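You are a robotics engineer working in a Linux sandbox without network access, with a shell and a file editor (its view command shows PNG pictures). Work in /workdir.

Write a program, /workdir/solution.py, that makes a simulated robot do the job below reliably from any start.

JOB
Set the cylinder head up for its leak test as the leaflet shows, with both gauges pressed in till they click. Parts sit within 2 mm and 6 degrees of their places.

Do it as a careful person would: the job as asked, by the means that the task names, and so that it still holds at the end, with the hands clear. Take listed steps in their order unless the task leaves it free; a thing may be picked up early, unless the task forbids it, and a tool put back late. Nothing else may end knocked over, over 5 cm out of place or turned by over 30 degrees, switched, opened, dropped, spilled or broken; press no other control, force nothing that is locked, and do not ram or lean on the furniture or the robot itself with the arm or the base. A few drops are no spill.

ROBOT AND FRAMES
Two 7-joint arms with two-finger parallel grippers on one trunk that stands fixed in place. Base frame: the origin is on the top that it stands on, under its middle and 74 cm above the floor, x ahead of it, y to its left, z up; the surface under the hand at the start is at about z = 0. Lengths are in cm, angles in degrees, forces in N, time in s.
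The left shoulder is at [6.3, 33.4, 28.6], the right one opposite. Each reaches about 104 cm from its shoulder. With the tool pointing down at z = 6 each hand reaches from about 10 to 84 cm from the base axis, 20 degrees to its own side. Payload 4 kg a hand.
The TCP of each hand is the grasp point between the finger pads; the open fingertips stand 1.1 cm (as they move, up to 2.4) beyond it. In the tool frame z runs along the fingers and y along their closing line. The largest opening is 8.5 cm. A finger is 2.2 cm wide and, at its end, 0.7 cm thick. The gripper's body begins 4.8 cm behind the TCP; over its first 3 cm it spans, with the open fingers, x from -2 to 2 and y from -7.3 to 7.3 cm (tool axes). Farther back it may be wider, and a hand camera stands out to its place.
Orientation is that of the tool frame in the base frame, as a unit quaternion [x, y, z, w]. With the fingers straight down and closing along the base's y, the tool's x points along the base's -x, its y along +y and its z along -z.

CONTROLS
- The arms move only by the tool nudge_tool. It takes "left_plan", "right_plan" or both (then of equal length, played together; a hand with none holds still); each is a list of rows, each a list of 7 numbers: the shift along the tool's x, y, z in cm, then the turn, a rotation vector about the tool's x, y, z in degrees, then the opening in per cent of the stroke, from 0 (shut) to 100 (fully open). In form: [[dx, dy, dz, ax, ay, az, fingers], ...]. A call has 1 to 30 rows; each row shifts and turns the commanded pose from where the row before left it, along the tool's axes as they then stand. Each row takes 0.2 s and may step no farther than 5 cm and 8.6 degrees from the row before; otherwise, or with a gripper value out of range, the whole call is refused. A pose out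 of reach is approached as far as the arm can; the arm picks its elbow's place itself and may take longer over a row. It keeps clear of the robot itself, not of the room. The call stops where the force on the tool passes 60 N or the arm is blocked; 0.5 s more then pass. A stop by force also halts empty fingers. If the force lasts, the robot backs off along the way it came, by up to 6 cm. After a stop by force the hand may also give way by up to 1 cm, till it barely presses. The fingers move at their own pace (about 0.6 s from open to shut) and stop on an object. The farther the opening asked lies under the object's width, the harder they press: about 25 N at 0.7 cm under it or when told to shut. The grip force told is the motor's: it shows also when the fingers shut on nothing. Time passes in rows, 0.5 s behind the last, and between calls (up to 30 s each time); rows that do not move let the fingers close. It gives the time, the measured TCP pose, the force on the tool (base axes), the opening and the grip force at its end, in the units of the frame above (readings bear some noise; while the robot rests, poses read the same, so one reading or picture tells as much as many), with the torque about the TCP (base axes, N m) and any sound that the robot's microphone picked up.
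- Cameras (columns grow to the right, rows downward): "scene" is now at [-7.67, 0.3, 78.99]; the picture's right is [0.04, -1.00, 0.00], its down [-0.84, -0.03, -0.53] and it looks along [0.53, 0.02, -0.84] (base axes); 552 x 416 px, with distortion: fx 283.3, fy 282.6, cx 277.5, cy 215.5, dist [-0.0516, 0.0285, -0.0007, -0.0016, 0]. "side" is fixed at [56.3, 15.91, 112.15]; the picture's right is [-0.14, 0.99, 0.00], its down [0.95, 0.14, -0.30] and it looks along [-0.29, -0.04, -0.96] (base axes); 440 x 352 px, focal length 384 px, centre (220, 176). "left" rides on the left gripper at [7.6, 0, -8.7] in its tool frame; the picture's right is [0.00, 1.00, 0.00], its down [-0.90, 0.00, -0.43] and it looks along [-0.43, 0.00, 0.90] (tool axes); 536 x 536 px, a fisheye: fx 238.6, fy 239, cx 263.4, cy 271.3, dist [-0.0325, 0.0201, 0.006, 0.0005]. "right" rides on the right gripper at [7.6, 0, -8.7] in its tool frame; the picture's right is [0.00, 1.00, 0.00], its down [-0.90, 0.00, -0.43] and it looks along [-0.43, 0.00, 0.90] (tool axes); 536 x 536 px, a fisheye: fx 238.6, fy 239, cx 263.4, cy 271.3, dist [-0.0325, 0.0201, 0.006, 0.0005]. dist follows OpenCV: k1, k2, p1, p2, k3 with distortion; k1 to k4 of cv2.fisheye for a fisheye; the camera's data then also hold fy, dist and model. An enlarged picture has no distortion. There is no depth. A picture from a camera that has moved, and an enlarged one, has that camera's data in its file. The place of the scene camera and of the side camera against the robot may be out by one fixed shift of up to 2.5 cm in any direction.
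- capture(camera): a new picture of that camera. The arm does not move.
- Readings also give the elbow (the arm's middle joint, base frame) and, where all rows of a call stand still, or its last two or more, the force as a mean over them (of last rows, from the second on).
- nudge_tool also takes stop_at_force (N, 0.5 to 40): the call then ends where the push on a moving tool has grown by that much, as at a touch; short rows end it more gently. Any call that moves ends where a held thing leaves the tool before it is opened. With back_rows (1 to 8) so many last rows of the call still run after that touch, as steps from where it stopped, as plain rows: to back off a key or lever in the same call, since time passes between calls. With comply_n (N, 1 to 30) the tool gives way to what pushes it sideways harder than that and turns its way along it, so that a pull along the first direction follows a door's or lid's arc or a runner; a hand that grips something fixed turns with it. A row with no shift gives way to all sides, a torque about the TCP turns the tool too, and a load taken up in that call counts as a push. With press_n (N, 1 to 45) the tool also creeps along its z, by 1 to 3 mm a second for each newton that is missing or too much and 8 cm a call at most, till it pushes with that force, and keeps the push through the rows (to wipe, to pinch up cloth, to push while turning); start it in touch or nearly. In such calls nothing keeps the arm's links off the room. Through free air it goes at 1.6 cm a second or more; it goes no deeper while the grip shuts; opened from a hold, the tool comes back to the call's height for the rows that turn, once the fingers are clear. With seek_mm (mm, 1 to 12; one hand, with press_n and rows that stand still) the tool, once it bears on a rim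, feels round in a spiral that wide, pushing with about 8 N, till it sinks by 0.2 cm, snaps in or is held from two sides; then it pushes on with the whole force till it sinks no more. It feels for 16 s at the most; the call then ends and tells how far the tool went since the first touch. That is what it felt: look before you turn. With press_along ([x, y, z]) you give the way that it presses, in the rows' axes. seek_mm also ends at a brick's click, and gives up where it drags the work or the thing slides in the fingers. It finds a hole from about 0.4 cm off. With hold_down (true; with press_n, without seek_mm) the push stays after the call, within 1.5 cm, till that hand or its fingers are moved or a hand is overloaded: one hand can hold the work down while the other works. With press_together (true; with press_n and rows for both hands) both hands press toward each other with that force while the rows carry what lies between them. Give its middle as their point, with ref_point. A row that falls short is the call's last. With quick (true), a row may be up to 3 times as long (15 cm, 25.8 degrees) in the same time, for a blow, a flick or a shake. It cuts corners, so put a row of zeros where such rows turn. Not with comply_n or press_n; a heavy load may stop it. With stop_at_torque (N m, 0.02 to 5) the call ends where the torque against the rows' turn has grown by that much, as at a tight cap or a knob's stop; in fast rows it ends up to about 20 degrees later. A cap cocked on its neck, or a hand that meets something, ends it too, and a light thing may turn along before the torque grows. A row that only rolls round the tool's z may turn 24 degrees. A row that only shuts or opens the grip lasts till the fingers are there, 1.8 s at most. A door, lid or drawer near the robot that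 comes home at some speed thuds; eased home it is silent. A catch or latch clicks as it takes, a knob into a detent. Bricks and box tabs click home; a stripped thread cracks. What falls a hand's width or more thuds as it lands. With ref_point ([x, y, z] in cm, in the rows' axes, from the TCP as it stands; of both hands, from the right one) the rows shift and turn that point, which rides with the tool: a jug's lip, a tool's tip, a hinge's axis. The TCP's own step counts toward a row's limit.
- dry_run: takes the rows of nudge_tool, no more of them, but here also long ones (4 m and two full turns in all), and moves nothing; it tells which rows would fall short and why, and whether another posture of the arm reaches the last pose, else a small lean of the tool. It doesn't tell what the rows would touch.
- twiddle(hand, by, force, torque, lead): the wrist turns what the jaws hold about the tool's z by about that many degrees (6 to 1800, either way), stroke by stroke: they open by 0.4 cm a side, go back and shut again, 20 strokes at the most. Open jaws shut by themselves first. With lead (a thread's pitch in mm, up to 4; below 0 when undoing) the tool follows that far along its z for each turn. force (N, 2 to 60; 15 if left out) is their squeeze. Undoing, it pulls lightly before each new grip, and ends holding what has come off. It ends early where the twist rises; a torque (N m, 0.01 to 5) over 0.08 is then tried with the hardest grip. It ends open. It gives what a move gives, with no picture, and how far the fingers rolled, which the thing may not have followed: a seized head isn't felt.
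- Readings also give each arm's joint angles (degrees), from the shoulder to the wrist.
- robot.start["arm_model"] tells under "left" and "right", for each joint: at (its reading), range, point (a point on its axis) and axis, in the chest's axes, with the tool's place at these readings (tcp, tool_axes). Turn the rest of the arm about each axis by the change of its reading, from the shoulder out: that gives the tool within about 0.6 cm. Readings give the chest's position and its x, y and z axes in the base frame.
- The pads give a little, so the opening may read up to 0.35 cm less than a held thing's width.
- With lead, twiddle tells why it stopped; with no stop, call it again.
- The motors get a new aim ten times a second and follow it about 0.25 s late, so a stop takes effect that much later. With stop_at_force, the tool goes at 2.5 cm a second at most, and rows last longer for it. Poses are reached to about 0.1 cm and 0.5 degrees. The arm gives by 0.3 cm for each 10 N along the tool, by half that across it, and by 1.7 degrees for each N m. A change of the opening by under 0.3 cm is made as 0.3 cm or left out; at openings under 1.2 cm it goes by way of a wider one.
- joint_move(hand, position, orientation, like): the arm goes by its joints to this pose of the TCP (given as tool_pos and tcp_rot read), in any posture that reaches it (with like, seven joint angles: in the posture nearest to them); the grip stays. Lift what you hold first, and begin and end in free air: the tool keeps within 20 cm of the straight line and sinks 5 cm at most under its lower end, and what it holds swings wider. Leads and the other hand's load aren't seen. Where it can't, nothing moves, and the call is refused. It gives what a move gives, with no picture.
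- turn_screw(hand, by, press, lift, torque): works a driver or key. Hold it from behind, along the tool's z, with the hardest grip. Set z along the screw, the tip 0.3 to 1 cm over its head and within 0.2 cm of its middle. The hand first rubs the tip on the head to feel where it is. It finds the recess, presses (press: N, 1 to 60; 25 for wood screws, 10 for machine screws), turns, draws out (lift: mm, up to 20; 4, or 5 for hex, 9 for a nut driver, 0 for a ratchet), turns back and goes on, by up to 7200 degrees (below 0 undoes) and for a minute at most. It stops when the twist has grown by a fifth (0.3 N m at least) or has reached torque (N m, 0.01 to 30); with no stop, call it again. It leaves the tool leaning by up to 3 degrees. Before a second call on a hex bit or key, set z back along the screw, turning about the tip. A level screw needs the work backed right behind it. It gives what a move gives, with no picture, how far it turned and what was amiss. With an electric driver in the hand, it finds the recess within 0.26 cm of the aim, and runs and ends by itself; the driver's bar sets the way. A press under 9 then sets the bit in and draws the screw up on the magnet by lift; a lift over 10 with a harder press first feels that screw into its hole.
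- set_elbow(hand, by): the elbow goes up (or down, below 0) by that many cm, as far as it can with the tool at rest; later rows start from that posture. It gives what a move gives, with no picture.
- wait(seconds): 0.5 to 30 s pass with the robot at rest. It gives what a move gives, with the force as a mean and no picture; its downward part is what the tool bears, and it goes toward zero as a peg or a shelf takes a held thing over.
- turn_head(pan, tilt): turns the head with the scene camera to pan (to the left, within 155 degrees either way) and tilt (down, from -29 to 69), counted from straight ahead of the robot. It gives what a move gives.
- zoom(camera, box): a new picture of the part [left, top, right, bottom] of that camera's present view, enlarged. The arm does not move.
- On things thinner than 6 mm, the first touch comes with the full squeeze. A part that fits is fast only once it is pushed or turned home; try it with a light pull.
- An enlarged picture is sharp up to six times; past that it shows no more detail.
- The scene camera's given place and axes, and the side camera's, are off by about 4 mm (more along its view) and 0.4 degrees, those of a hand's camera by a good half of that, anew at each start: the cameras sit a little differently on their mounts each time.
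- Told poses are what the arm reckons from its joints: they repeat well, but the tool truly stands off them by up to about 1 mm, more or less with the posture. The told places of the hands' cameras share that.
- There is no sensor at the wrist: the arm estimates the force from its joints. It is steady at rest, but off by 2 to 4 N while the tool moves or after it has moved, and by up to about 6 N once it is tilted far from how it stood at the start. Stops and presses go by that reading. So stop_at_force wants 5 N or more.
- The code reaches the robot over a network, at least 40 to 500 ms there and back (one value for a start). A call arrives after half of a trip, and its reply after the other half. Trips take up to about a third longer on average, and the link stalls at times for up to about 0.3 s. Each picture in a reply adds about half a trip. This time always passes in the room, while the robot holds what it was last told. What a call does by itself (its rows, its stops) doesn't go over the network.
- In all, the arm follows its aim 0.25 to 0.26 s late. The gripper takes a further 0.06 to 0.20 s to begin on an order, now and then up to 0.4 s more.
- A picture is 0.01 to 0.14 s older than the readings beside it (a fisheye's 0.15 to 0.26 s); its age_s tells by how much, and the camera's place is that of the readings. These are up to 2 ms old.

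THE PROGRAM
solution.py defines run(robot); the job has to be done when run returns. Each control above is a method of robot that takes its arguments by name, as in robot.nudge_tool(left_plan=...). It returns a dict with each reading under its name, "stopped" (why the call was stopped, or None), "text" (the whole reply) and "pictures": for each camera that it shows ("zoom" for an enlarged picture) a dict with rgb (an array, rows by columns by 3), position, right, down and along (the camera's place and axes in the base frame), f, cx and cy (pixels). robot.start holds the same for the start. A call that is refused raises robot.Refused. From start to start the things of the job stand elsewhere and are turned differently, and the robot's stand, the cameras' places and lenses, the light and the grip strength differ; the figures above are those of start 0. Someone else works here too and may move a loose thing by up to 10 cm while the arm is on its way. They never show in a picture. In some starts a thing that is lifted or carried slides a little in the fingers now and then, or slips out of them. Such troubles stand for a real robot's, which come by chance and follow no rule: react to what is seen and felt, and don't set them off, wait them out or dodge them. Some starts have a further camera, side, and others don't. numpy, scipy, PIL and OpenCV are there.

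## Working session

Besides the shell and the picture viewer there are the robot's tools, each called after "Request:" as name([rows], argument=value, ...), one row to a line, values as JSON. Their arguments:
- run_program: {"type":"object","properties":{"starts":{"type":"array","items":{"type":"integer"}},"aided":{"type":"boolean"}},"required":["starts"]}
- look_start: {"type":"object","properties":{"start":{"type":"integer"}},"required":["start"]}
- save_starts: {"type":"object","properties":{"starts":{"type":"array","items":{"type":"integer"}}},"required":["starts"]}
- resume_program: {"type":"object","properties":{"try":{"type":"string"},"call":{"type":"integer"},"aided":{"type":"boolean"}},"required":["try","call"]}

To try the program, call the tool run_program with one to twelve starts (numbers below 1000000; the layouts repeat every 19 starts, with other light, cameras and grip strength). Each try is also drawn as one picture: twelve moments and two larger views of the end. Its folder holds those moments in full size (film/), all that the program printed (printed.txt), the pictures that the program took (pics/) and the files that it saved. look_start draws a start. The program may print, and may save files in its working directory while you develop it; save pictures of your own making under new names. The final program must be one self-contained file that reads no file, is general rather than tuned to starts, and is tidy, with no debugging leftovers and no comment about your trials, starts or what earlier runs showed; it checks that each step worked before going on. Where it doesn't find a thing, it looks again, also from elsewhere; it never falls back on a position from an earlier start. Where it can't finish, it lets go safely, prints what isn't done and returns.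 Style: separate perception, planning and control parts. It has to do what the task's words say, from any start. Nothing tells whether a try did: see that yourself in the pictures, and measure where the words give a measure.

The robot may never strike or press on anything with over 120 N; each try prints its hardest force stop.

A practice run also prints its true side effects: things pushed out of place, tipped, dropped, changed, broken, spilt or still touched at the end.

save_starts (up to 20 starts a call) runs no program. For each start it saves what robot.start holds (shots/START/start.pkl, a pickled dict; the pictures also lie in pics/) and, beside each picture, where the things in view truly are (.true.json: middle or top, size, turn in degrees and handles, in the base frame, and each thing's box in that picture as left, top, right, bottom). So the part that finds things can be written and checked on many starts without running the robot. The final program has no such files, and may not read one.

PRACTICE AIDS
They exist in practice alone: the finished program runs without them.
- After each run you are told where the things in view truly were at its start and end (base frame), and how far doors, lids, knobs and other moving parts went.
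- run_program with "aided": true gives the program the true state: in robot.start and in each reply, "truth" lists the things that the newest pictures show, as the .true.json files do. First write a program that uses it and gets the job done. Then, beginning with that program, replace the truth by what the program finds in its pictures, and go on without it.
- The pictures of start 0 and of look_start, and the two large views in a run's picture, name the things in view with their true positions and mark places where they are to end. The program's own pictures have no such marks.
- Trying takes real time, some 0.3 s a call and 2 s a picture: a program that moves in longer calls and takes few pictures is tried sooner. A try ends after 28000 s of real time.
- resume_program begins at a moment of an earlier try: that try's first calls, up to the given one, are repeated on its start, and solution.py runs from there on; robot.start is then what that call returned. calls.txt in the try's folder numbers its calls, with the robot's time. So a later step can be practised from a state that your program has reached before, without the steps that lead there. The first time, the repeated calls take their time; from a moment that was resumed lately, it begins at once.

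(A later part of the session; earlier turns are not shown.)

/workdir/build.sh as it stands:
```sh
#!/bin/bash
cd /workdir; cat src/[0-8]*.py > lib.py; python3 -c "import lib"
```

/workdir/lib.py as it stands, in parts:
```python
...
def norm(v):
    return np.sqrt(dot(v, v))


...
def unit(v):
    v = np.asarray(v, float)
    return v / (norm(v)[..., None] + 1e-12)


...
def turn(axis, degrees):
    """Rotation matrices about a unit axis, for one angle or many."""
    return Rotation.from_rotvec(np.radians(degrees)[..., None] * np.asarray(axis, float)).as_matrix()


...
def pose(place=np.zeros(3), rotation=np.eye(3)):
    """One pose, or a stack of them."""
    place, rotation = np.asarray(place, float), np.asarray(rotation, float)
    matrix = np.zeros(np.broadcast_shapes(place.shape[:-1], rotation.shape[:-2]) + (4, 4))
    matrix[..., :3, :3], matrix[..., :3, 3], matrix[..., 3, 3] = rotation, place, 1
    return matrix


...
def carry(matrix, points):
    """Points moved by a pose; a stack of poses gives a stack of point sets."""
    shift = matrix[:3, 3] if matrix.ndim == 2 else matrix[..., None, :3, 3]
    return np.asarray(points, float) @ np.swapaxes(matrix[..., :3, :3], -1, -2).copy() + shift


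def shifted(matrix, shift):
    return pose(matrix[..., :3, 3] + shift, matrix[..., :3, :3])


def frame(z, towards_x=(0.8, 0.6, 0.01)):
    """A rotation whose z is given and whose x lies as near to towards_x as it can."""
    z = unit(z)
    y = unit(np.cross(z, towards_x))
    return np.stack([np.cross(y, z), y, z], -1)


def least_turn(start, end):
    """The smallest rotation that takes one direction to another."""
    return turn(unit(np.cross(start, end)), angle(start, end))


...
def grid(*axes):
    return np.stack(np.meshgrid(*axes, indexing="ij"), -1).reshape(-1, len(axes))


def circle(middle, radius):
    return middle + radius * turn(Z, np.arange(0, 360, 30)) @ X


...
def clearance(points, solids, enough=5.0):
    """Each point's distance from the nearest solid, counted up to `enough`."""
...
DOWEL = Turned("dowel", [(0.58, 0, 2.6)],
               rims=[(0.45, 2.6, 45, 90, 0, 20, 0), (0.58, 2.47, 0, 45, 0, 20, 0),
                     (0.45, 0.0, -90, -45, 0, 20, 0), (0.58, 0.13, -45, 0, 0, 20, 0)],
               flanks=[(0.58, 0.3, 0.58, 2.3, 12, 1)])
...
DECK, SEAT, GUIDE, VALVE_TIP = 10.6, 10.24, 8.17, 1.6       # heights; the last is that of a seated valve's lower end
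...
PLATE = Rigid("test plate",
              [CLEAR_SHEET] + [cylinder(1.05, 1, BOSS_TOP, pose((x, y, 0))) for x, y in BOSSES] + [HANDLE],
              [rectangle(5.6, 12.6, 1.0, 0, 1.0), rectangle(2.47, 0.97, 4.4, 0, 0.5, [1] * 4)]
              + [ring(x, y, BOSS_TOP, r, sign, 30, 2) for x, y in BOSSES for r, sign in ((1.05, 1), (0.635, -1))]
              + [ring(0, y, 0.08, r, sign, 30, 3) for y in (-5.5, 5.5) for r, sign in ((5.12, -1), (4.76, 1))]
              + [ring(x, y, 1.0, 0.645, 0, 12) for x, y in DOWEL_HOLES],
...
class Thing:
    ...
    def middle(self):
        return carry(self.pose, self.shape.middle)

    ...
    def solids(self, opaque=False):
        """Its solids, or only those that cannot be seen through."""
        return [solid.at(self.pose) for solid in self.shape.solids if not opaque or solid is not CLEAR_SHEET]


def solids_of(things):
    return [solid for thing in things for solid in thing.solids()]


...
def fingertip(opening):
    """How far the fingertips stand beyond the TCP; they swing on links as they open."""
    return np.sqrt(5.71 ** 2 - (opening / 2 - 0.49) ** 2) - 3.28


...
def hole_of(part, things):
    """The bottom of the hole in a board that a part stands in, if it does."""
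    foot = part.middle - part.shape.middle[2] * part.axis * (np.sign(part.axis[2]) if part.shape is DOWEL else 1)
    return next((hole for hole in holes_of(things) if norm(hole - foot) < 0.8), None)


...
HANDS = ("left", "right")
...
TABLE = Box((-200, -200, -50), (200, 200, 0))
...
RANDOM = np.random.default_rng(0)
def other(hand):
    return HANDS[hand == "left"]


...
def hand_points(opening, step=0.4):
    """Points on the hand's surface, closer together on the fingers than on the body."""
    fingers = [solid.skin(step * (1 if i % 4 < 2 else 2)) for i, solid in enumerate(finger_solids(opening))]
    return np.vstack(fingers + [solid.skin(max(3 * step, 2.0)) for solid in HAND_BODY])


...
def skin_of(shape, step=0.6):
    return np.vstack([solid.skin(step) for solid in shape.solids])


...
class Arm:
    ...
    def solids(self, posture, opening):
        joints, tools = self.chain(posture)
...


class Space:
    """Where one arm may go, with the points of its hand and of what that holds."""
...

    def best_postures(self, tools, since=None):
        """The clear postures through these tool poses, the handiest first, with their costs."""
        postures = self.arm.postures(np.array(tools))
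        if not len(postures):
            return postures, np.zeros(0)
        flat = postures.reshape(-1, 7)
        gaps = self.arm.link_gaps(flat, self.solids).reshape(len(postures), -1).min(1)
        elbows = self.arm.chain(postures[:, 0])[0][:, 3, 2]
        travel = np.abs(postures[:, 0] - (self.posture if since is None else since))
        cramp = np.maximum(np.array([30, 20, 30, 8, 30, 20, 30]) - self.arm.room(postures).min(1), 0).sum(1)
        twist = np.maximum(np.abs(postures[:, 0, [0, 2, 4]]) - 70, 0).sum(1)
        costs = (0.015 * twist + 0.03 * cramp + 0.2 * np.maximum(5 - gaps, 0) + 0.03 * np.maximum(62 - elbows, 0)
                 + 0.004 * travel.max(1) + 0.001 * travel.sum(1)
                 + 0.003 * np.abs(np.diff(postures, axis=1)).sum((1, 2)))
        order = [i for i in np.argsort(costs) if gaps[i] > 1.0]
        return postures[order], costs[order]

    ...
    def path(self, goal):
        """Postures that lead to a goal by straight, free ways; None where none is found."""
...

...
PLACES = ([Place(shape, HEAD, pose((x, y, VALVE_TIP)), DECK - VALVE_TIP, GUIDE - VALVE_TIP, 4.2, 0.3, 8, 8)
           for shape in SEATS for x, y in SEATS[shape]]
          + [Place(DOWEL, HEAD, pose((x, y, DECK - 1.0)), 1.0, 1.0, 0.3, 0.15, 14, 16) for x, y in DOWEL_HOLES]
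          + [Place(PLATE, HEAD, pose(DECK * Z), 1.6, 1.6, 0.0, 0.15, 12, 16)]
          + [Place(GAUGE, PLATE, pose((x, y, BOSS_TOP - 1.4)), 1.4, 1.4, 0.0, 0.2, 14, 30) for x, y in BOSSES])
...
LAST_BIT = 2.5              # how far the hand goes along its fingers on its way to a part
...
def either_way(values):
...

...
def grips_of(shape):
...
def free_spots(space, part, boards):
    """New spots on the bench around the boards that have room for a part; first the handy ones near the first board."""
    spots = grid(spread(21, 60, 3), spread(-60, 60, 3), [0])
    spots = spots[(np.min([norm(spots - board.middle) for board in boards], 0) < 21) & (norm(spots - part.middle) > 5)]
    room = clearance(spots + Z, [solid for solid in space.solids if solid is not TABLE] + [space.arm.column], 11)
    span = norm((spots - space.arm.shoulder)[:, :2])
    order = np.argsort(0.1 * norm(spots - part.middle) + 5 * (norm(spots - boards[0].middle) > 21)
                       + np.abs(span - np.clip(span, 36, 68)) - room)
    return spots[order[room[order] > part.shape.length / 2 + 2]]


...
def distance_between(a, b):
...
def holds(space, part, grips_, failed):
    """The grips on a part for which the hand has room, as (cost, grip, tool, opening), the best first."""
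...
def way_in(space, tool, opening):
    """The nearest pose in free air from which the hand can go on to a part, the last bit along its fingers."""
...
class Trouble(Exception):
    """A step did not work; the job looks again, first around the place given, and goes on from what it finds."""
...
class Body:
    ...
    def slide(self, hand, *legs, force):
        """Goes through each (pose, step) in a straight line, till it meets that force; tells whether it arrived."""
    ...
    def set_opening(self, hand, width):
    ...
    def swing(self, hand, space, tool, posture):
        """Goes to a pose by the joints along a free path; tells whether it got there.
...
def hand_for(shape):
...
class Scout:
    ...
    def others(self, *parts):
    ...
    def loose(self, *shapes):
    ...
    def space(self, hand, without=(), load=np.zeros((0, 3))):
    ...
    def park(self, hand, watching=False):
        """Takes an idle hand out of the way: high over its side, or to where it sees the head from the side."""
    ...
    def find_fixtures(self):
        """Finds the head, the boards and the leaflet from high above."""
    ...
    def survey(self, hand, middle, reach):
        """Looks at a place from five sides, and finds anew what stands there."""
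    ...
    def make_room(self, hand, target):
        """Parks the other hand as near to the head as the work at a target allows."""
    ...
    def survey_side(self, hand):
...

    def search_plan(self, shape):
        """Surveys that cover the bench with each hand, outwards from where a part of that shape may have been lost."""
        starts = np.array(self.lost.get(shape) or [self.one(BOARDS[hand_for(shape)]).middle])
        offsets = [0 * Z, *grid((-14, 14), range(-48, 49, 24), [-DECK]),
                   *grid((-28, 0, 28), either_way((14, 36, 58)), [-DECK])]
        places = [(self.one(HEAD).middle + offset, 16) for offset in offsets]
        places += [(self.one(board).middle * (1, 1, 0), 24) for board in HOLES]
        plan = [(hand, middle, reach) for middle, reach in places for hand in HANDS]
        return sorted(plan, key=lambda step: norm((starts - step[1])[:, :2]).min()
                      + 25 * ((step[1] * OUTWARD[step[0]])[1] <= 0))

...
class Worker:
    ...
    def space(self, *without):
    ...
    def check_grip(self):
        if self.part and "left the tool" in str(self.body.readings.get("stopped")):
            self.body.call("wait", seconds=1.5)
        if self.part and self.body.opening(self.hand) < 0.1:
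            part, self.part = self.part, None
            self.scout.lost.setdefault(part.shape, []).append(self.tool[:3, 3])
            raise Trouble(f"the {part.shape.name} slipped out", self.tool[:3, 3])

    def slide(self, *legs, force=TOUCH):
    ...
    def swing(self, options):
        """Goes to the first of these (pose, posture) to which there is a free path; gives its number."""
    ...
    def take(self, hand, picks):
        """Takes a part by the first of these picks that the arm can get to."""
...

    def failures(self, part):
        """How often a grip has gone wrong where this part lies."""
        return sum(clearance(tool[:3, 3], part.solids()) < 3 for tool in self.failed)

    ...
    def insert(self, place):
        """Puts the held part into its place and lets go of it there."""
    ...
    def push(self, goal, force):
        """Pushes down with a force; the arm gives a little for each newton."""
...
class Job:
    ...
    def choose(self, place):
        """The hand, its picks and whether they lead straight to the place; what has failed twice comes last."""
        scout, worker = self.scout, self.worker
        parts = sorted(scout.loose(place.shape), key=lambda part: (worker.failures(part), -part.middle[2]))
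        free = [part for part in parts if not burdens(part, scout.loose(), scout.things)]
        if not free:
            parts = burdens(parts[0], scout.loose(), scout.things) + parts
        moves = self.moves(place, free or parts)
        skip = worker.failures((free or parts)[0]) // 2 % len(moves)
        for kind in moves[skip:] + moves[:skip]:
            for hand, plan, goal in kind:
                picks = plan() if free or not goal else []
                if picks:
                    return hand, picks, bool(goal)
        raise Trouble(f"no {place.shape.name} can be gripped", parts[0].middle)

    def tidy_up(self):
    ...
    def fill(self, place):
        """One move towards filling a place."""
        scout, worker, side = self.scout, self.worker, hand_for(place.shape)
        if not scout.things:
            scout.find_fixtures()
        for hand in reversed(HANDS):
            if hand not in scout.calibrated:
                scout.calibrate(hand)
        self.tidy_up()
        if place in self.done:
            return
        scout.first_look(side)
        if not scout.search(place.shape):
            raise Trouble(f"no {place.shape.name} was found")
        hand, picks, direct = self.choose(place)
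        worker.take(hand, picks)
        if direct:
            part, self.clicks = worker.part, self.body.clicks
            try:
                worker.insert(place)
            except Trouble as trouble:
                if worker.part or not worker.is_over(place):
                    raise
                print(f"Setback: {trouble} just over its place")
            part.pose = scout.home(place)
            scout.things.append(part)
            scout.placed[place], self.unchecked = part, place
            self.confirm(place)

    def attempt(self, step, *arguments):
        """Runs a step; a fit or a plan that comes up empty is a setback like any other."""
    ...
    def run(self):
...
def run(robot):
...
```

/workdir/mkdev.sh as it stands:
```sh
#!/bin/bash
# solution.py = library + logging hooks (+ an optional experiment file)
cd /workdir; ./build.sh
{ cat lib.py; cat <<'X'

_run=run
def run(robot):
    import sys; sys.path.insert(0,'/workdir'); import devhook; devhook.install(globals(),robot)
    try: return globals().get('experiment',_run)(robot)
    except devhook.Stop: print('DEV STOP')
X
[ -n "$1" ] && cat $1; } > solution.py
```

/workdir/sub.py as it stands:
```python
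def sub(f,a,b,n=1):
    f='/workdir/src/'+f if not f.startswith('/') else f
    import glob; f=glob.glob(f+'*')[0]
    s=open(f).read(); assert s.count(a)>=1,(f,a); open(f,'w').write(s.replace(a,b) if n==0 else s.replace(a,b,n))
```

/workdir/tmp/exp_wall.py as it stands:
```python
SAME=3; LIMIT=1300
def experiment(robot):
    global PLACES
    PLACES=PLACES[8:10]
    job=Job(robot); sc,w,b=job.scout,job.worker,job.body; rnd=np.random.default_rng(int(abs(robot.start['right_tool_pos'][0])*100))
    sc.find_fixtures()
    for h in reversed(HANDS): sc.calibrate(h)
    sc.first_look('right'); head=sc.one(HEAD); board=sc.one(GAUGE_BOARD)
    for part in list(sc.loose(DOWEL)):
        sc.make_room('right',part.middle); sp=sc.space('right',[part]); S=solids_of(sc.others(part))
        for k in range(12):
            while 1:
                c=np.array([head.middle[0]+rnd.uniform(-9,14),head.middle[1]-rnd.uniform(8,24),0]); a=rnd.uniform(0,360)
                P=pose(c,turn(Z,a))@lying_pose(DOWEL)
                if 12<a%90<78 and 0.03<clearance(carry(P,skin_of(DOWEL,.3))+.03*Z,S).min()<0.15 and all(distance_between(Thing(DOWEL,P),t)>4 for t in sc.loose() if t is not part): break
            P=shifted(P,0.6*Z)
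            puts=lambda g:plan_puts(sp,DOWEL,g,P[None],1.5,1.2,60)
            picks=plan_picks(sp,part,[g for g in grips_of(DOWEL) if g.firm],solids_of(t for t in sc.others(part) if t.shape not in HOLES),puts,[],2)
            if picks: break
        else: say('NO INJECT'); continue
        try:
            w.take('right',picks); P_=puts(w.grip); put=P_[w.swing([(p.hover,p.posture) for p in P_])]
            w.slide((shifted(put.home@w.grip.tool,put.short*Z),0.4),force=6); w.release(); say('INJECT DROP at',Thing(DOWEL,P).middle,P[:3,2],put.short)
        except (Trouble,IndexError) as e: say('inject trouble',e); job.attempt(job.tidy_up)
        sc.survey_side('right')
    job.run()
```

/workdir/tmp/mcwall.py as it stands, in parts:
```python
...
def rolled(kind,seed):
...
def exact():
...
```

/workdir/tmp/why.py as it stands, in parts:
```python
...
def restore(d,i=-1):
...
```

```bash
cd /workdir; cp -r src tmp/src_ctx9; cat >> src/60_grips.py <<'EOF'
@dataclass
class Shove:
    """How to push a part along with the shut fingers: where the way in begins, and the two ends of the push."""
    standoff: np.ndarray
    start: np.ndarray
    end: np.ndarray
    posture: np.ndarray


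def free_shifts(space, part):
    """Level shifts along which a part's middle meets nothing; roughly first those that lead to the most room."""
    shifts = np.vstack([circle(0 * Z, length) @ turn(Z, by) for length in (3, 6, 9) for by in (0, 10, 20)])
    gaps = clearance(part.middle + shifts[:, None] * np.linspace(0, 1, 19)[:, None], space.walls(), 4)
    room = gaps[:, -1] + 0.5 * clearance(part.middle + shifts + 7 * Z, space.walls(), 10) - 0.2 * norm(shifts)
    order = np.argsort(0.4 * RANDOM.normal(size=len(shifts)) - room)
    return shifts[order[gaps[order].min(1) > min(gaps[0, 0], 1) - 0.1]]


def fingers_behind(part, way):
    """Poses of the shut hand with its tips low behind a part that is to be pushed that way, the steepest first."""
    skin = carry(part.pose, skin_of(part.shape, 0.3))
    behind = part.middle + (((skin - part.middle) @ way).min() - 1.5) * way
    turns = np.array([least_turn(Z, unit(Z + side)) @ frame(-Z, way) @ turn(Z, roll)
                      for side in [0 * Z, *circle(0 * Z, 0.35), *circle(0 * Z, 0.8)] for roll in range(0, 360, 30)])
    tips = behind + np.outer(either_way((0, 0.5, 1)), np.cross(Z, way))
    tools = (pose(tips, turns[:, None]) @ pose(-fingertip(0) * Z)).reshape(-1, 4, 4)
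    return shifted(tools, np.outer(skin[:, 2].min() + 0.25 - carry(tools, hand_points(0, 0.8))[..., 2].min(1), Z))


def plan_shoves(space, part):
    """Ways to push a part that no grip has room for to more open ground."""
    beside, found = Space(space.arm, space.posture, space.solids + part.solids(), space.points), []
    for shift in free_shifts(space, part):
        tools = fingers_behind(part, unit(shift))
        tools = tools[beside.gaps(tools, hand_points(0, 0.8), 0.5) > 0.12]
        for share in (1.0, 0.5, 0.25, 0.75):
            tools = tools[space.gaps(shifted(tools, share * shift), hand_points(0, 0.8), 0.5) > 0.12]
        for tool in tools[:60]:
            standoff, end = way_in(beside, tool, 0), shifted(tool, shift)
            postures = [] if standoff is None else space.best_postures([standoff, tool, end])[0]
            if len(postures):
                found.append(Shove(standoff, tool, end, postures[0, 0]))
                break
        if len(found) >= 3:
            break
    return found


EOF
python3 - <<'EOF'
import sys; sys.path.insert(0,'/workdir')
from sub import sub
sub('50','''    def best_postures(self, tools, since=None):''','''    def walls(self):
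        """What stands on the bench."""
        return [solid for solid in self.solids if solid is not TABLE] + [self.arm.column]

    def best_postures(self, tools, since=None):''')
sub('60','''clearance(spots + Z, [solid for solid in space.solids if solid is not TABLE] + [space.arm.column], 11)''','''clearance(spots + Z, space.walls(), 11)''')
sub('85','''    def failures(self, part):''','''    def shove(self, hand, shoves):
        """Pushes a part along by the first of these ways that the arm can get to; gives where the push ended."""
        self.hand = hand
        self.body.set_opening(hand, 0)
        shove = shoves[self.swing([(shove.standoff, shove.posture) for shove in shoves])]
        near = shove.start @ pose(-LAST_BIT * Z)
        if self.slide((near, 1.0), (shove.start, 0.25)):
            self.slide((shove.end, 0.2))
        where = carry(self.tool, fingertip(0) * Z)
        self.slide((shifted(shove.start, (self.tool - shove.start)[2, 3] * Z), 0.5), (near, 0.5),
                   (shove.standoff, 1.0), force=15)
        return where

    def failures(self, part):''')
sub('85','''        """The hand, its picks and whether they lead straight to the place; what has failed twice comes last."""''',
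'''        """The hand, its picks, if any, and whether they lead straight to the place; what failed twice comes last."""''')
sub('85','''        raise Trouble(f"no {place.shape.name} can be gripped", parts[0].middle)
''','''        return None, [], False

    def dislodge(self, part):
        """Pushes a part that no grip has room for to more open ground, where it is then looked for."""
        scout, side = self.scout, hand_for(part.shape)
        may_slide = part.shape is not PLATE and hole_of(part, scout.things) is None and part.middle[2] < DECK - 2
        for hand in (side, other(side)) if may_slide else ():
            scout.make_room(hand, part.middle)
            shoves = plan_shoves(scout.space(hand, [part]), part)
            if shoves:
                where = self.worker.shove(hand, shoves)
                scout.things.remove(part)
                scout.lose(part.shape, where)
                raise Trouble(f"the {part.shape.name} had to be pushed clear for a grip", where)
        raise Trouble(f"no {part.shape.name} can be gripped", part.middle)
''')
sub('85','''        hand, picks, direct = self.choose(place)
        worker.take(hand, picks)
''','''        hand, picks, direct = self.choose(place)
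        if not picks:
            self.dislodge(scout.loose(place.shape)[0])
        worker.take(hand, picks)
''')
sub('85','''            self.scout.lost.setdefault(part.shape, []).append(self.tool[:3, 3])
''','''            self.scout.lose(part.shape, self.tool[:3, 3])
''')
sub('80','''    def search_plan(self, shape):''','''    def lose(self, shape, where):
        """Notes where a part was last known to be, so that a search begins there."""
        self.lost.setdefault(shape, []).append(where)
        self.unsearched = []

    def search_plan(self, shape):''')
EOF
tail -c 300 src/60_grips.py | cat -A | tail -5; grep -n "def hand_points" -B2 -A10 src/*.py; ./build.sh; grep -n -B4 "^class Shove" lib.py
```

```text
        if len(found) >= 3:$
            break$
    return found$
$
$
src/50_arms.py-16-
src/50_arms.py-17-@functools.lru_cache(None)
src/50_arms.py:18:def hand_points(opening, step=0.4):
src/50_arms.py-19-    """Points on the hand's surface, closer together on the fingers than on the body."""
src/50_arms.py-20-    fingers = [solid.skin(step * (1 if i % 4 < 2 else 2)) for i, solid in enumerate(finger_solids(opening))]
src/50_arms.py-21-    return np.vstack(fingers + [solid.skin(max(3 * step, 2.0)) for solid in HAND_BODY])
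src/50_arms.py-22-
src/50_arms.py-23-
src/50_arms.py-24-@functools.lru_cache(None)
src/50_arms.py-25-def skin_of(shape, step=0.6):
src/50_arms.py-26-    return np.vstack([solid.skin(step) for solid in shape.solids])
src/50_arms.py-27-
src/50_arms.py-28-
1534-    return found
1535-
1536-
1537-@dataclass
1538:class Shove:
```

```bash
cd /workdir; export OMP_NUM_THREADS=1; python3 - <<'EOF'
import sys; sys.path.insert(0,'/workdir')
from sub import sub
sub('85','''        if self.slide((near, 1.0), (shove.start, 0.25)):
            self.slide((shove.end, 0.2))
        where = carry(self.tool, fingertip(0) * Z)
        self.slide((shifted(shove.start, (self.tool - shove.start)[2, 3] * Z), 0.5), (near, 0.5),
                   (shove.standoff, 1.0), force=15)
        return where
''','''        back = [(near, 0.5), (shove.standoff, 1.0)]
        if self.slide((near, 1.0), (shove.start, 0.25)):
            self.slide((shove.end, 0.2))
            back.insert(0, (shove.start, 0.5))
        where = carry(self.tool, fingertip(0) * Z)
        self.slide(*back, force=15)
        return where
''')
EOF
./build.sh
cat > tmp/mcshove.py <<'EOF'
import sys; sys.path.insert(0,'/workdir'); sys.path.insert(0,'/workdir/tmp')
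from mcwall import *
from why import restore
np.set_printoptions(precision=1,suppress=True)
for seed in range(int(sys.argv[2]),int(sys.argv[3])):
    if seed==-2:
        job=restore('037_start1009'); part=job.scout.loose(DOWEL)[0]; place=PLACES[9]; s=2
    else: job,place,part,s=exact() if seed<0 else rolled(sys.argv[1],seed)
    sc=job.scout; t0=time.time()
    for h in HANDS: sc.park(h)
    near=min(sc.others(part),key=lambda t:distance_between(part,t)).shape.name
    h=hand_for(part.shape); out='NOSHOVE'
    for hand in (h,other(h)):
        sc.make_room(hand,part.middle); S=plan_shoves(sc.space(hand,[part]),part)
        if S:
            v=S[0]; d=(v.end-v.start)[:3,3]; out='%s %d shift %s z %s'%(hand[0],len(S),d,v.start[:3,2]); t1=time.time()-t0
            part.pose=shifted(part.pose,d*(1-1/norm(d)*.3))
            out+=' t%.0f holds %d'%(t1,len(holds(sc.space(h,[part]),part,grips_of(part.shape)[:60],[]))); break
    print(seed,'L%d'%s,part.middle,part.axis,near,out,'t%.0f'%(time.time()-t0),flush=True)
EOF
(timeout 200 python3 tmp/mcshove.py d -2 6 > tmp/a.txt 2>&1 &  timeout 200 python3 tmp/mcshove.py d 6 14 > tmp/b.txt 2>&1; wait); cat tmp/a.txt tmp/b.txt
```

```text
-2 L2 [34.8 -5.2  0.6] [ 0.9  0.3 -0. ] gauge board r 1 shift [-3.  0.  0.] z [ 0.  0. -1.] t30 holds 0 t31
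-1 L5 [ 39.  -11.9   0.6] [ 0.9 -0.4  0. ] gauge board r 3 shift [3. 0. 0.] z [ 0.  0. -1.] t6 holds 0 t7
0 L16 [ 21.9 -10.4   0.6] [-0.8  0.6  0. ] cylinder head r 3 shift [-9.  0.  0.] z [ 0.  0. -1.] t4 holds 8 t6
1 L8 [ 25.3 -16.7   0.6] [ 0.8 -0.6  0. ] cylinder head r 3 shift [-2.6 -1.5  0. ] z [-0.3  0.5 -0.8] t4 holds 0 t6
2 L15 [ 36.8 -46.2   0.6] [0.6 0.8 0. ] gauge board r 3 shift [ 7.8 -4.5  0. ] z [-0.3  0.5 -0.8] t18 holds 16 t19
3 L15 [ 16.1 -10.2   0.6] [ 0.1 -1.   0. ] gauge board r 3 shift [-8.9  1.6  0. ] z [ 0.  0. -1.] t4 holds 8 t4
4 L13 [ 48.  -44.3   0.6] [ 0.9 -0.4  0. ] gauge board r 3 shift [ 4.5 -7.8  0. ] z [-0.3 -0.5 -0.8] t26 holds 16 t27
5 L12 [ 13.5 -24.8   0.6] [1.  0.2 0. ] gauge board l 3 shift [-1.6  8.9  0. ] z [-0.3 -0.5 -0.8] t39 holds 0 t39
6 L8 [ 46.4 -23.2   0.6] [-0.7  0.7  0. ] gauge board r 3 shift [ 4.6 -3.9  0. ] z [-0.3  0.  -0.9] t5 holds 16 t7
7 L17 [ 39.6 -45.4   0.6] [-0.9 -0.4  0. ] gauge board r 3 shift [ 7.8 -4.5  0. ] z [ 0.   0.6 -0.8] t23 holds 16 t25
8 L13 [ 40.1 -14.6   0.6] [ 0.2 -1.   0. ] gauge board r 3 shift [5.6 2.1 0. ] z [ 0.  0. -1.] t7 holds 8 t8
9 L8 [ 11.2 -14.3   0.6] [-0.3 -0.9  0. ] gauge board r 3 shift [-8.5  3.1  0. ] z [-0.5  0.3 -0.8] t14 holds 8 t15
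10 L14 [46.8 -8.6  0.6] [-0.9  0.4  0. ] cylinder head r 3 shift [5.9 1.  0. ] z [ 0.  0. -1.] t8 holds 2 t9
11 L2 [39.2 -2.1  0.6] [-0.5 -0.8  0. ] cylinder head r 3 shift [ 3.  -5.2  0. ] z [-0.5  0.3 -0.8] t29 holds 0 t30
12 L11 [ 12.7 -35.6   0.6] [ 0.7 -0.7  0. ] gauge board l 1 shift [ 0. -3.  0.] z [-0.  -0.6 -0.8] t37 holds 0 t38
13 L17 [35.8  7.   0.6] [ 1.  -0.3  0. ] cylinder head r 3 shift [4.5 7.8 0. ] z [-0.3  0.  -0.9] t24 holds 2 t25
```

```bash
cd /workdir; export OMP_NUM_THREADS=1; python3 - <<'EOF'
import sys; sys.path.insert(0,'/workdir')
from sub import sub
s=open('src/60_grips.py').read()
i=s.index('@dataclass\nclass Shove:')
s=s[:i]+'''@dataclass
class Shove:
    """How to move a part along with the shut fingers: from behind it, or else bearing on its top."""
    standoff: np.ndarray
    start: np.ndarray
    shift: np.ndarray
    on_top: bool
    posture: np.ndarray


def free_shifts(space, part):
    """Level shifts along which a part's middle meets nothing, each with a rating of the room that it leads to."""
    shifts = np.vstack([circle(0 * Z, length) @ turn(Z, by) for length in (3, 6, 9) for by in (0, 10, 20)])
    gaps = clearance(part.middle + shifts[:, None] * np.linspace(0, 1, 19)[:, None], space.walls(), 4)
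    room = gaps[:, -1] + 0.5 * clearance(part.middle + shifts + 7 * Z, space.walls(), 10) - 0.2 * norm(shifts)
    free = gaps.min(1) > min(gaps[0, 0], 1) - 0.1
    return zip(shifts[free], room[free])


def fingers_at(part, way, on_top):
    """Poses of the shut hand, the steepest first, with its tips just over a part or low behind it."""
    skin, axes = carry(part.pose, skin_of(part.shape, 0.3)), frame(Z, way).T
    lowest, highest = skin[:, 2].min(), skin[:, 2].max()
    if on_top:
        tips = skin[skin[:, 2] > highest - 0.05].mean(0) + grid((0, 0.5), (0, -0.5, 0.5), [0]) @ axes
    else:
        tips = part.middle + grid([((skin - part.middle) @ way).min() - 1.5], either_way((0, 0.5, 1)), [0]) @ axes
    leans = [0 * Z, *circle(0 * Z, 0.3), *circle(0 * Z, 0.8)][:13 if on_top else None]
    turns = np.array([least_turn(Z, Z + lean) @ frame(-Z, way) @ turn(Z, np.arange(0, 360, 30)) for lean in leans])
    tools = (pose(tips, turns[:, :, None]) @ pose(-fingertip(0) * Z)).reshape(-1, 4, 4)
    height = highest + 0.15 if on_top else lowest + 0.25
    return shifted(tools, np.outer(height - carry(tools, hand_points(0, 0.8))[..., 2].min(1), Z))


def plan_shoves(space, part):
    """Ways to move a part that no grip has room for to more open ground; a little chance lets each try differ."""
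    beside, found = Space(space.arm, space.posture, space.solids + part.solids(), space.points), []
    options = [(1.5 * on_top - room + 0.5 * RANDOM.normal(), shift, on_top)
               for shift, room in free_shifts(space, part) for on_top in (False, True)]
    for _, shift, on_top in sorted(options, key=lambda option: option[0]):
        tools = fingers_at(part, unit(shift), on_top)
        tools = tools[beside.gaps(tools, hand_points(0, 0.8), 0.5) > 0.12]
        for share in (1.0, 0.5, 0.25, 0.75):
            tools = tools[space.gaps(shifted(tools, share * shift), hand_points(0, 0.8), 0.5) > 0.12]
        for tool in tools[:60]:
            standoff = way_in(beside, tool, 0)
            postures = [] if standoff is None else space.best_postures([standoff, tool, shifted(tool, shift)])[0]
            if len(postures):
                found.append(Shove(standoff, tool, shift, on_top, postures[0, 0]))
                break
        if len(found) >= 3:
            break
    return found


'''
open('src/60_grips.py','w').write(s)
s=open('src/85_job.py').read()
i=s.index('    def shove(self'); j=s.index('    def failures(self')
s=s[:i]+'''    def shove(self, hand, shoves):
        """Moves a part along by the first of these ways that the arm can get to; gives where the fingers got to."""
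        self.hand = hand
        self.body.set_opening(hand, 0)
        shove = shoves[self.swing([(shove.standoff, shove.posture) for shove in shoves])]
        near, sink = shove.start @ pose(-LAST_BIT * Z), 0.3 * shove.on_top * Z
        back = [(near, 0.5), (shove.standoff, 1.0)]
        if self.slide((near, 1.0), (shove.start, 0.25)):
            self.slide((shifted(shove.start, -sink), 0.1), (shifted(shove.start, shove.shift - sink), 0.2), force=14)
            back = [(shifted(self.tool, sink), 0.2), (shove.start, 0.5)] + back
        where = carry(self.tool, fingertip(0) * Z)
        self.slide(*back, force=15)
        return where

'''+s[j:]
open('src/85_job.py','w').write(s)
s=open('tmp/mcshove.py').read().replace("d=(v.end-v.start)[:3,3]; out='%s %d shift","d=v.shift; out=('TOP ' if v.on_top else '')+'%s %d shift")
open('tmp/mcshove.py','w').write(s)
EOF
./build.sh
(timeout 250 python3 tmp/mcshove.py d -2 6 > tmp/a.txt 2>&1 &  timeout 250 python3 tmp/mcshove.py d 6 14 > tmp/b.txt 2>&1; wait); cat tmp/a.txt tmp/b.txt
```

```text
-2 L2 [42.5 -2.3  0.6] [ 0.9  0.3 -0. ] gauge board TOP r 3 shift [5.2 3.  0. ] z [ 0.  0. -1.] t15 holds 10 t16
-1 L5 [44.5 -8.9  0.6] [ 0.9 -0.4  0. ] gauge board TOP r 3 shift [8.5 3.1 0. ] z [-0.3  0.  -1. ] t6 holds 8 t7
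0 L16 [ 21.9 -10.4   0.6] [-0.8  0.6  0. ] cylinder head r 3 shift [-9.  0.  0.] z [ 0.  0. -1.] t4 holds 8 t5
1 L8 [ 25.1 -16.3   0.6] [ 0.8 -0.6  0. ] cylinder head r 3 shift [-2.8 -1.   0. ] z [-0.3  0.  -1. ] t3 holds 0 t4
2 L15 [ 34.2 -44.7   0.6] [0.6 0.8 0. ] gauge board r 3 shift [ 5.2 -3.   0. ] z [-0.3  0.5 -0.8] t12 holds 16 t13
3 L15 [ 15.9 -11.7   0.6] [ 0.1 -1.   0. ] gauge board r 3 shift [-9.  0.  0.] z [ 0.2 -0.1 -1. ] t3 holds 8 t4
4 L13 [ 49.2 -37.8   0.6] [ 0.9 -0.4  0. ] gauge board TOP r 3 shift [ 5.9 -1.   0. ] z [ 0.  0. -1.] t22 holds 16 t23
5 L12 [ 13.5 -24.8   0.6] [1.  0.2 0. ] gauge board l 3 shift [-1.6  8.9  0. ] z [-0.2 -0.1 -1. ] t58 holds 0 t59
6 L8 [ 44.1 -21.3   0.6] [-0.7  0.7  0. ] gauge board r 3 shift [ 2.3 -1.9  0. ] z [-0.  -0.6 -0.8] t5 holds 16 t6
7 L17 [ 39.6 -45.4   0.6] [-0.9 -0.4  0. ] gauge board r 3 shift [ 7.8 -4.5  0. ] z [ 0.   0.6 -0.8] t18 holds 16 t19
8 L13 [ 40.1 -14.6   0.6] [ 0.2 -1.   0. ] gauge board r 3 shift [5.6 2.1 0. ] z [ 0.  0. -1.] t6 holds 8 t7
9 L8 [ 11.2 -14.3   0.6] [-0.3 -0.9  0. ] gauge board r 3 shift [-8.5  3.1  0. ] z [-0.5  0.3 -0.8] t11 holds 8 t12
10 L14 [46.6 -7.6  0.6] [-0.9  0.4  0. ] cylinder head r 3 shift [5.6 2.1 0. ] z [ 0.  0. -1.] t8 holds 2 t9
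11 L2 [42.   3.8  0.6] [-0.5 -0.8  0. ] cylinder head TOP r 3 shift [5.9 1.  0. ] z [-0.3  0.  -1. ] t16 holds 8 t16
12 L11 [ 12.7 -35.6   0.6] [ 0.7 -0.7  0. ] gauge board l 1 shift [-0. -3.  0.] z [-0.  -0.6 -0.8] t56 holds 0 t57
13 L17 [34.3  4.4  0.6] [ 1.  -0.3  0. ] cylinder head r 3 shift [3.  5.2 0. ] z [-0.3  0.  -1. ] t22 holds 2 t23
```

```bash
cd /workdir; export OMP_NUM_THREADS=1; python3 - <<'EOF'
s=open('tmp/exp_wall.py').read()
s=s.replace("LIMIT=1300","LIMIT=1150")
s=s.replace("""        sc.survey_side('right')
    job.run()""","""        sc.lose(DOWEL,P[:3,3]); sc.survey('right',P[:3,3]*(1,1,0),16); n+=1
        near=[t for t in sc.loose(DOWEL) if norm(t.middle-P[:3,3])<9 and t.middle[2]<.8]
        if near:
            FORCE[:]=[bool((n+int(S0))%2)]; say('SHOVE',near[0].middle,near[0].axis,'top' if FORCE[0] else 'behind')
            job.attempt(job.dislodge,near[0]); FORCE[:]=[]; job.attempt(job.tidy_up)
            say('AFTER',[(t.middle,t.axis) for t in sc.loose(DOWEL)])
    job.run()
FORCE=[]; _fa=fingers_at; _ps=plan_shoves
def fingers_at(part,way,on_top):
    return _fa(part,way,on_top)[:0 if FORCE and FORCE[0]!=on_top else None]
def plan_shoves(space,part):
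    r=_ps(space,part); say('  shoves',[(v.on_top,v.shift,v.start[:3,2]) for v in r]); return r
""")
s=s.replace("    sc.find_fixtures()\n","    sc.find_fixtures(); n=0; S0=rnd.integers(2)\n")
s=s.replace("S=solids_of(sc.others(part))","SS=solids_of(sc.others(part))").replace("+.03*Z,S)","+.03*Z,SS)")
open('tmp/exp_shove.py','w').write(s)
EOF
cat tmp/exp_shove.py | tail -20; ./mkdev.sh tmp/exp_shove.py; python3 -c "import solution"
```

```text
            picks=plan_picks(sp,part,[g for g in grips_of(DOWEL) if g.firm],solids_of(t for t in sc.others(part) if t.shape not in HOLES),puts,[],2)
            if picks: break
        else: say('NO INJECT'); continue
        try:
            w.take('right',picks); P_=puts(w.grip); put=P_[w.swing([(p.hover,p.posture) for p in P_])]
            w.slide((shifted(put.home@w.grip.tool,put.short*Z),0.4),force=6); w.release(); say('INJECT DROP at',Thing(DOWEL,P).middle,P[:3,2],put.short)
        except (Trouble,IndexError) as e: say('inject trouble',e); job.attempt(job.tidy_up)
        sc.lose(DOWEL,P[:3,3]); sc.survey('right',P[:3,3]*(1,1,0),16); n+=1
        near=[t for t in sc.loose(DOWEL) if norm(t.middle-P[:3,3])<9 and t.middle[2]<.8]
        if near:
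            FORCE[:]=[bool((n+int(S0))%2)]; say('SHOVE',near[0].middle,near[0].axis,'top' if FORCE[0] else 'behind')
            job.attempt(job.dislodge,near[0]); FORCE[:]=[]; job.attempt(job.tidy_up)
            say('AFTER',[(t.middle,t.axis) for t in sc.loose(DOWEL)])
    job.run()
FORCE=[]; _fa=fingers_at; _ps=plan_shoves
def fingers_at(part,way,on_top):
    return _fa(part,way,on_top)[:0 if FORCE and FORCE[0]!=on_top else None]
def plan_shoves(space,part):
    r=_ps(space,part); say('  shoves',[(v.on_top,v.shift,v.start[:3,2]) for v in r]); return r
```

Request:
run_program(starts=[1009,1011,1012,1016,1018], aided=true)

```text
start 1009: the program ran to its end; ended at 761 s after 371 calls; force stops 0; side effects: none; picture: runs/038_start1009/film.png
truly, at the start (base frame, cm): intake valve middle [22.9, 49.6, 3.4], turned 6.0 degrees; intake valve middle [30.6, 39.5, 4.8], turned -103.0 degrees; intake valve middle [23.6, 35.8, 4.8], turned -103.0 degrees; intake valve middle [28.2, 29.4, 4.8], turned -103.0 degrees; exhaust valve middle [31.2, 50.6, 0.8], turned -143.0 degrees; exhaust valve middle [24.8, 40.9, 4.8], turned -103.0 degrees; exhaust valve middle [29.4, 34.5, 4.8], turned -103.0 degrees; exhaust valve middle [22.4, 30.8, 4.8], turned -103.0 degrees; deck dowel middle [19.6, -36.4, 1.3], turned 30.0 degrees; deck dowel middle [43.2, -17.6, 1.3], turned -166.0 degrees; test plate middle [35.1, -19.7, 3.7], turned -89.0 degrees; vacuum gauge middle [24.1, -20.8, 2.7], turned -89.0 degrees; vacuum gauge middle [24.2, -28.3, 2.7], turned -89.0 degrees; test head middle [27.5, 10.0, 5.3], turned -90.0 degrees; valve board middle [27.1, 37.7, 1.7], turned -103.0 degrees; leak test leaflet middle [56.5, 20.2, 13.3], turned -89.0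 degrees
truly, at the end (base frame, cm): intake valve middle [22.9, 49.6, 3.4], turned 6.0 degrees; intake valve middle [30.6, 39.5, 4.8], turned -103.0 degrees; intake valve middle [23.6, 35.8, 4.8], turned -103.0 degrees; intake valve middle [28.2, 29.4, 4.8], turned -103.0 degrees; exhaust valve middle [31.2, 50.6, 0.8], turned -143.0 degrees; exhaust valve middle [24.8, 40.9, 4.8], turned -103.0 degrees; exhaust valve middle [29.4, 34.5, 4.8], turned -103.0 degrees; exhaust valve middle [22.4, 30.8, 4.8], turned -103.0 degrees; deck dowel middle [23.5, 21.4, 10.9], turned -85.0 degrees; deck dowel middle [31.5, -1.4, 10.9], turned -98.0 degrees; test plate middle [35.1, -19.7, 3.7], turned -89.0 degrees; vacuum gauge middle [24.1, -20.8, 2.7], turned -89.0 degrees; vacuum gauge middle [24.2, -28.3, 2.7], turned -89.0 degrees
Setback: the dowel had to be pushed clear for a grip
Setback: the dowel had to be pushed clear for a grip
The head is set up for its leak test.

start 1011: the program ran to its end; ended at 937 s after 476 calls; force stops 0; side effects: none; picture: runs/038_start1011/film.png
truly, at the start (base frame, cm): intake valve middle [20.2, 35.3, 0.9], turned 179.0 degrees; intake valve middle [30.6, 31.4, 4.8], turned -95.0 degrees; intake valve middle [24.2, 26.7, 4.8], turned -95.0 degrees; intake valve middle [29.7, 21.0, 4.8], turned -95.0 degrees; exhaust valve middle [31.1, 36.5, 4.8], turned -95.0 degrees; exhaust valve middle [24.7, 31.9, 4.8], turned -95.0 degrees; exhaust valve middle [30.2, 26.2, 4.8], turned -95.0 degrees; exhaust valve middle [19.3, 19.9, 0.8], turned 27.0 degrees; deck dowel middle [21.9, -23.9, 1.7], turned -88.0 degrees; deck dowel middle [22.0, -28.4, 1.7], turned -88.0 degrees; test plate middle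 [41.1, -34.5, 3.5], turned 103.0 degrees; vacuum gauge middle [22.2, -34.9, 2.7], turned -88.0 degrees; vacuum gauge middle [22.4, -42.4, 2.7], turned -88.0 degrees; test head middle [27.5, 0.0, 5.3], turned -90.0 degrees; leak test leaflet middle [55.1, 7.3, 13.3], turned -94.0 degrees; valve board middle [27.4, 29.0, 1.7], turned -95.0 degrees
truly, at the end (base frame, cm): intake valve middle [20.2, 35.3, 0.9], turned 179.0 degrees; intake valve middle [30.6, 31.4, 4.8], turned -95.0 degrees; intake valve middle [24.2, 26.7, 4.8], turned -95.0 degrees; intake valve middle [29.7, 21.0, 4.8], turned -95.0 degrees; exhaust valve middle [31.1, 36.5, 4.8], turned -95.0 degrees; exhaust valve middle [24.7, 31.9, 4.8], turned -95.0 degrees; exhaust valve middle [30.2, 26.2, 4.8], turned -95.0 degrees; exhaust valve middle [19.3, 19.9, 0.8], turned 27.0 degrees; deck dowel middle [23.5, 11.4, 10.9], turned -8.0 degrees; deck dowel middle [31.5, -11.4, 10.9], turned -178.0 degrees; test plate middle [41.1, -34.5, 3.5], turned 103.0 degrees; vacuum gauge middle [22.2, -34.9, 2.7], turned -88.0 degrees; vacuum gauge middle [22.4, -42.4, 2.7], turned -88.0 degrees
Setback: the dowel had to be pushed clear for a grip
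Setback: the dowel had to be pushed clear for a grip
The head is set up for its leak test.

start 1012: the program ran to its end; ended at 782 s after 355 calls; force stops 0; side effects: none; picture: runs/038_start1012/film.png
truly, at the start (base frame, cm): intake valve middle [27.0, 47.4, 0.9], turned -50.0 degrees; intake valve middle [37.0, 36.6, 4.8], turned -90.0 degrees; intake valve middle [31.0, 31.4, 4.8], turned -90.0 degrees; intake valve middle [34.0, 23.3, 4.4], turned -100.0 degrees; exhaust valve middle [39.3, 52.1, 0.8], turned -143.0 degrees; exhaust valve middle [26.2, 38.9, 0.8], turned -163.0 degrees; exhaust valve middle [37.0, 31.4, 4.8], turned -90.0 degrees; exhaust valve middle [14.5, 22.3, 0.8], turned -100.0 degrees; deck dowel middle [31.0, -11.6, 1.3], turned -144.0 degrees; deck dowel middle [29.5, -21.0, 1.7], turned -90.0 degrees; test plate middle [48.0, -28.2, 3.6], turned -48.0 degrees; vacuum gauge middle [29.5, -27.5, 2.7], turned -90.0 degrees; vacuum gauge middle [24.7, -39.6, 2.3], turned 118.0 degrees; test head middle [32.5, 5.0, 5.3], turned -90.0 degrees; valve board middle [34.0, 34.0, 1.7], turned -90.0 degrees; leak test leaflet middle [61.4, 13.7, 13.3], turned -87.0 degrees
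truly, at the end (base frame, cm): intake valve middle [27.0, 47.4, 0.9], turned -50.0 degrees; intake valve middle [37.0, 36.6, 4.8], turned -90.0 degrees; intake valve middle [31.0, 31.4, 4.8], turned -90.0 degrees; intake valve middle [34.0, 23.3, 4.4], turned -100.0 degrees; exhaust valve middle [39.3, 52.1, 0.8], turned -143.0 degrees; exhaust valve middle [26.2, 38.9, 0.8], turned -163.0 degrees; exhaust valve middle [37.0, 31.4, 4.8], turned -90.0 degrees; exhaust valve middle [14.5, 22.3, 0.8], turned -100.0 degrees; deck dowel middle [36.5, -6.4, 10.9], turned 120.0 degrees; deck dowel middle [28.5, 16.4, 10.9], turned 12.0 degrees; test plate middle [48.1, -28.2, 3.5], turned -49.0 degrees; vacuum gauge middle [29.5, -27.5, 2.7], turned -90.0 degrees; vacuum gauge middle [24.7, -39.6, 2.3], turned 118.0 degrees
Setback: the dowel had to be pushed clear for a grip
The head is set up for its leak test.

start 1016: the program ran to its end; ended at 746 s after 401 calls; force stops 0; side effects: none; picture: runs/038_start1016/film.png
truly, at the start (base frame, cm): intake valve middle [24.3, 38.5, 4.8], turned -86.0 degrees; intake valve middle [30.7, 33.7, 4.8], turned -86.0 degrees; intake valve middle [25.0, 28.2, 4.8], turned -86.0 degrees; intake valve middle [21.2, 22.9, 0.9], turned 1.0 degrees; exhaust valve middle [34.0, 40.6, 0.8], turned 14.0 degrees; exhaust valve middle [24.7, 33.4, 4.8], turned -86.0 degrees; exhaust valve middle [31.4, 17.0, 0.8], turned -96.0 degrees; exhaust valve middle [38.1, 20.3, 0.8], turned 170.0 degrees; deck dowel middle [23.4, -23.6, 1.7], turned -95.0 degrees; deck dowel middle [23.0, -28.0, 1.7], turned -95.0 degrees; test plate middle [39.7, -37.4, 3.7], turned -146.0 degrees; vacuum gauge middle [22.5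, -34.5, 2.7], turned -95.0 degrees; vacuum gauge middle [21.9, -42.0, 2.7], turned -95.0 degrees; leak test leaflet middle [55.7, 4.3, 13.3], turned -87.0 degrees; test head middle [27.5, 0.0, 5.3], turned -90.0 degrees; valve board middle [27.8, 31.0, 1.7], turned -86.0 degrees
truly, at the end (base frame, cm): intake valve middle [24.3, 38.5, 4.8], turned -86.0 degrees; intake valve middle [30.7, 33.7, 4.8], turned -86.0 degrees; intake valve middle [25.0, 28.2, 4.8], turned -86.0 degrees; intake valve middle [21.2, 22.9, 0.9], turned 1.0 degrees; exhaust valve middle [34.0, 40.6, 0.8], turned 14.0 degrees; exhaust valve middle [24.7, 33.4, 4.8], turned -86.0 degrees; exhaust valve middle [31.4, 17.0, 0.8], turned -96.0 degrees; exhaust valve middle [38.1, 20.3, 0.8], turned 170.0 degrees; deck dowel middle [23.5, 11.4, 10.9], turned 20.0 degrees; deck dowel middle [31.5, -11.4, 10.9], turned 145.0 degrees; test plate middle [39.7, -37.4, 3.7], turned -146.0 degrees; vacuum gauge middle [22.5, -34.5, 2.7], turned -95.0 degrees; vacuum gauge middle [21.9, -42.0, 2.7], turned -95.0 degrees
Setback: the dowel had to be pushed clear for a grip
Setback: the dowel had to be pushed clear for a grip
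The head is set up for its leak test.

start 1018: the program ran to its end; ended at 1041 s after 447 calls; force stops 0; side effects: none; picture: runs/038_start1018/film.png
truly, at the start (base frame, cm): intake valve middle [21.0, 41.8, 4.8], turned -90.0 degrees; intake valve middle [27.0, 36.6, 4.8], turned -90.0 degrees; intake valve middle [15.7, 28.9, 0.9], turned 26.0 degrees; intake valve middle [31.8, 26.8, 2.6], turned -141.0 degrees; exhaust valve middle [27.0, 41.8, 4.8], turned -90.0 degrees; exhaust valve middle [21.0, 36.6, 4.8], turned -90.0 degrees; exhaust valve middle [27.0, 31.4, 4.8], turned -90.0 degrees; exhaust valve middle [15.0, 32.1, 2.1], turned 140.0 degrees; deck dowel middle [18.4, -17.4, 1.7], turned -92.0 degrees; deck dowel middle [25.6, -11.6, 1.3], turned 55.0 degrees; test plate middle [32.4, -37.7, 3.7], turned -62.0 degrees; vacuum gauge middle [17.9, -28.3, 2.7], turned -92.0 degrees; vacuum gauge middle [16.2, -41.4, 2.3], turned 136.0 degrees; test head middle [22.5, 5.0, 5.3], turned -90.0 degrees; leak test leaflet middle [50.7, 16.8, 13.3], turned -91.0 degrees; valve board middle [24.0, 34.0, 1.7], turned -90.0 degrees
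truly, at the end (base frame, cm): intake valve middle [21.0, 41.8, 4.8], turned -90.0 degrees; intake valve middle [27.0, 36.6, 4.8], turned -90.0 degrees; intake valve middle [15.7, 28.9, 0.9], turned 26.0 degrees; intake valve middle [31.8, 26.8, 2.6], turned -141.0 degrees; exhaust valve middle [27.0, 41.8, 4.8], turned -90.0 degrees; exhaust valve middle [21.0, 36.6, 4.8], turned -90.0 degrees; exhaust valve middle [27.0, 31.4, 4.8], turned -90.0 degrees; exhaust valve middle [15.0, 32.1, 2.1], turned 140.0 degrees; deck dowel middle [18.5, 16.4, 10.9], turned 26.0 degrees; deck dowel middle [26.5, -6.4, 10.9], turned 55.0 degrees; test plate middle [32.4, -37.7, 3.7], turned -62.0 degrees; vacuum gauge middle [17.9, -28.3, 2.7], turned -92.0 degrees; vacuum gauge middle [16.2, -41.4, 2.3], turned 136.0 degrees
Setback: the dowel had to be pushed clear for a grip
Setback: the dowel had to be pushed clear for a grip
The head is set up for its leak test.
```

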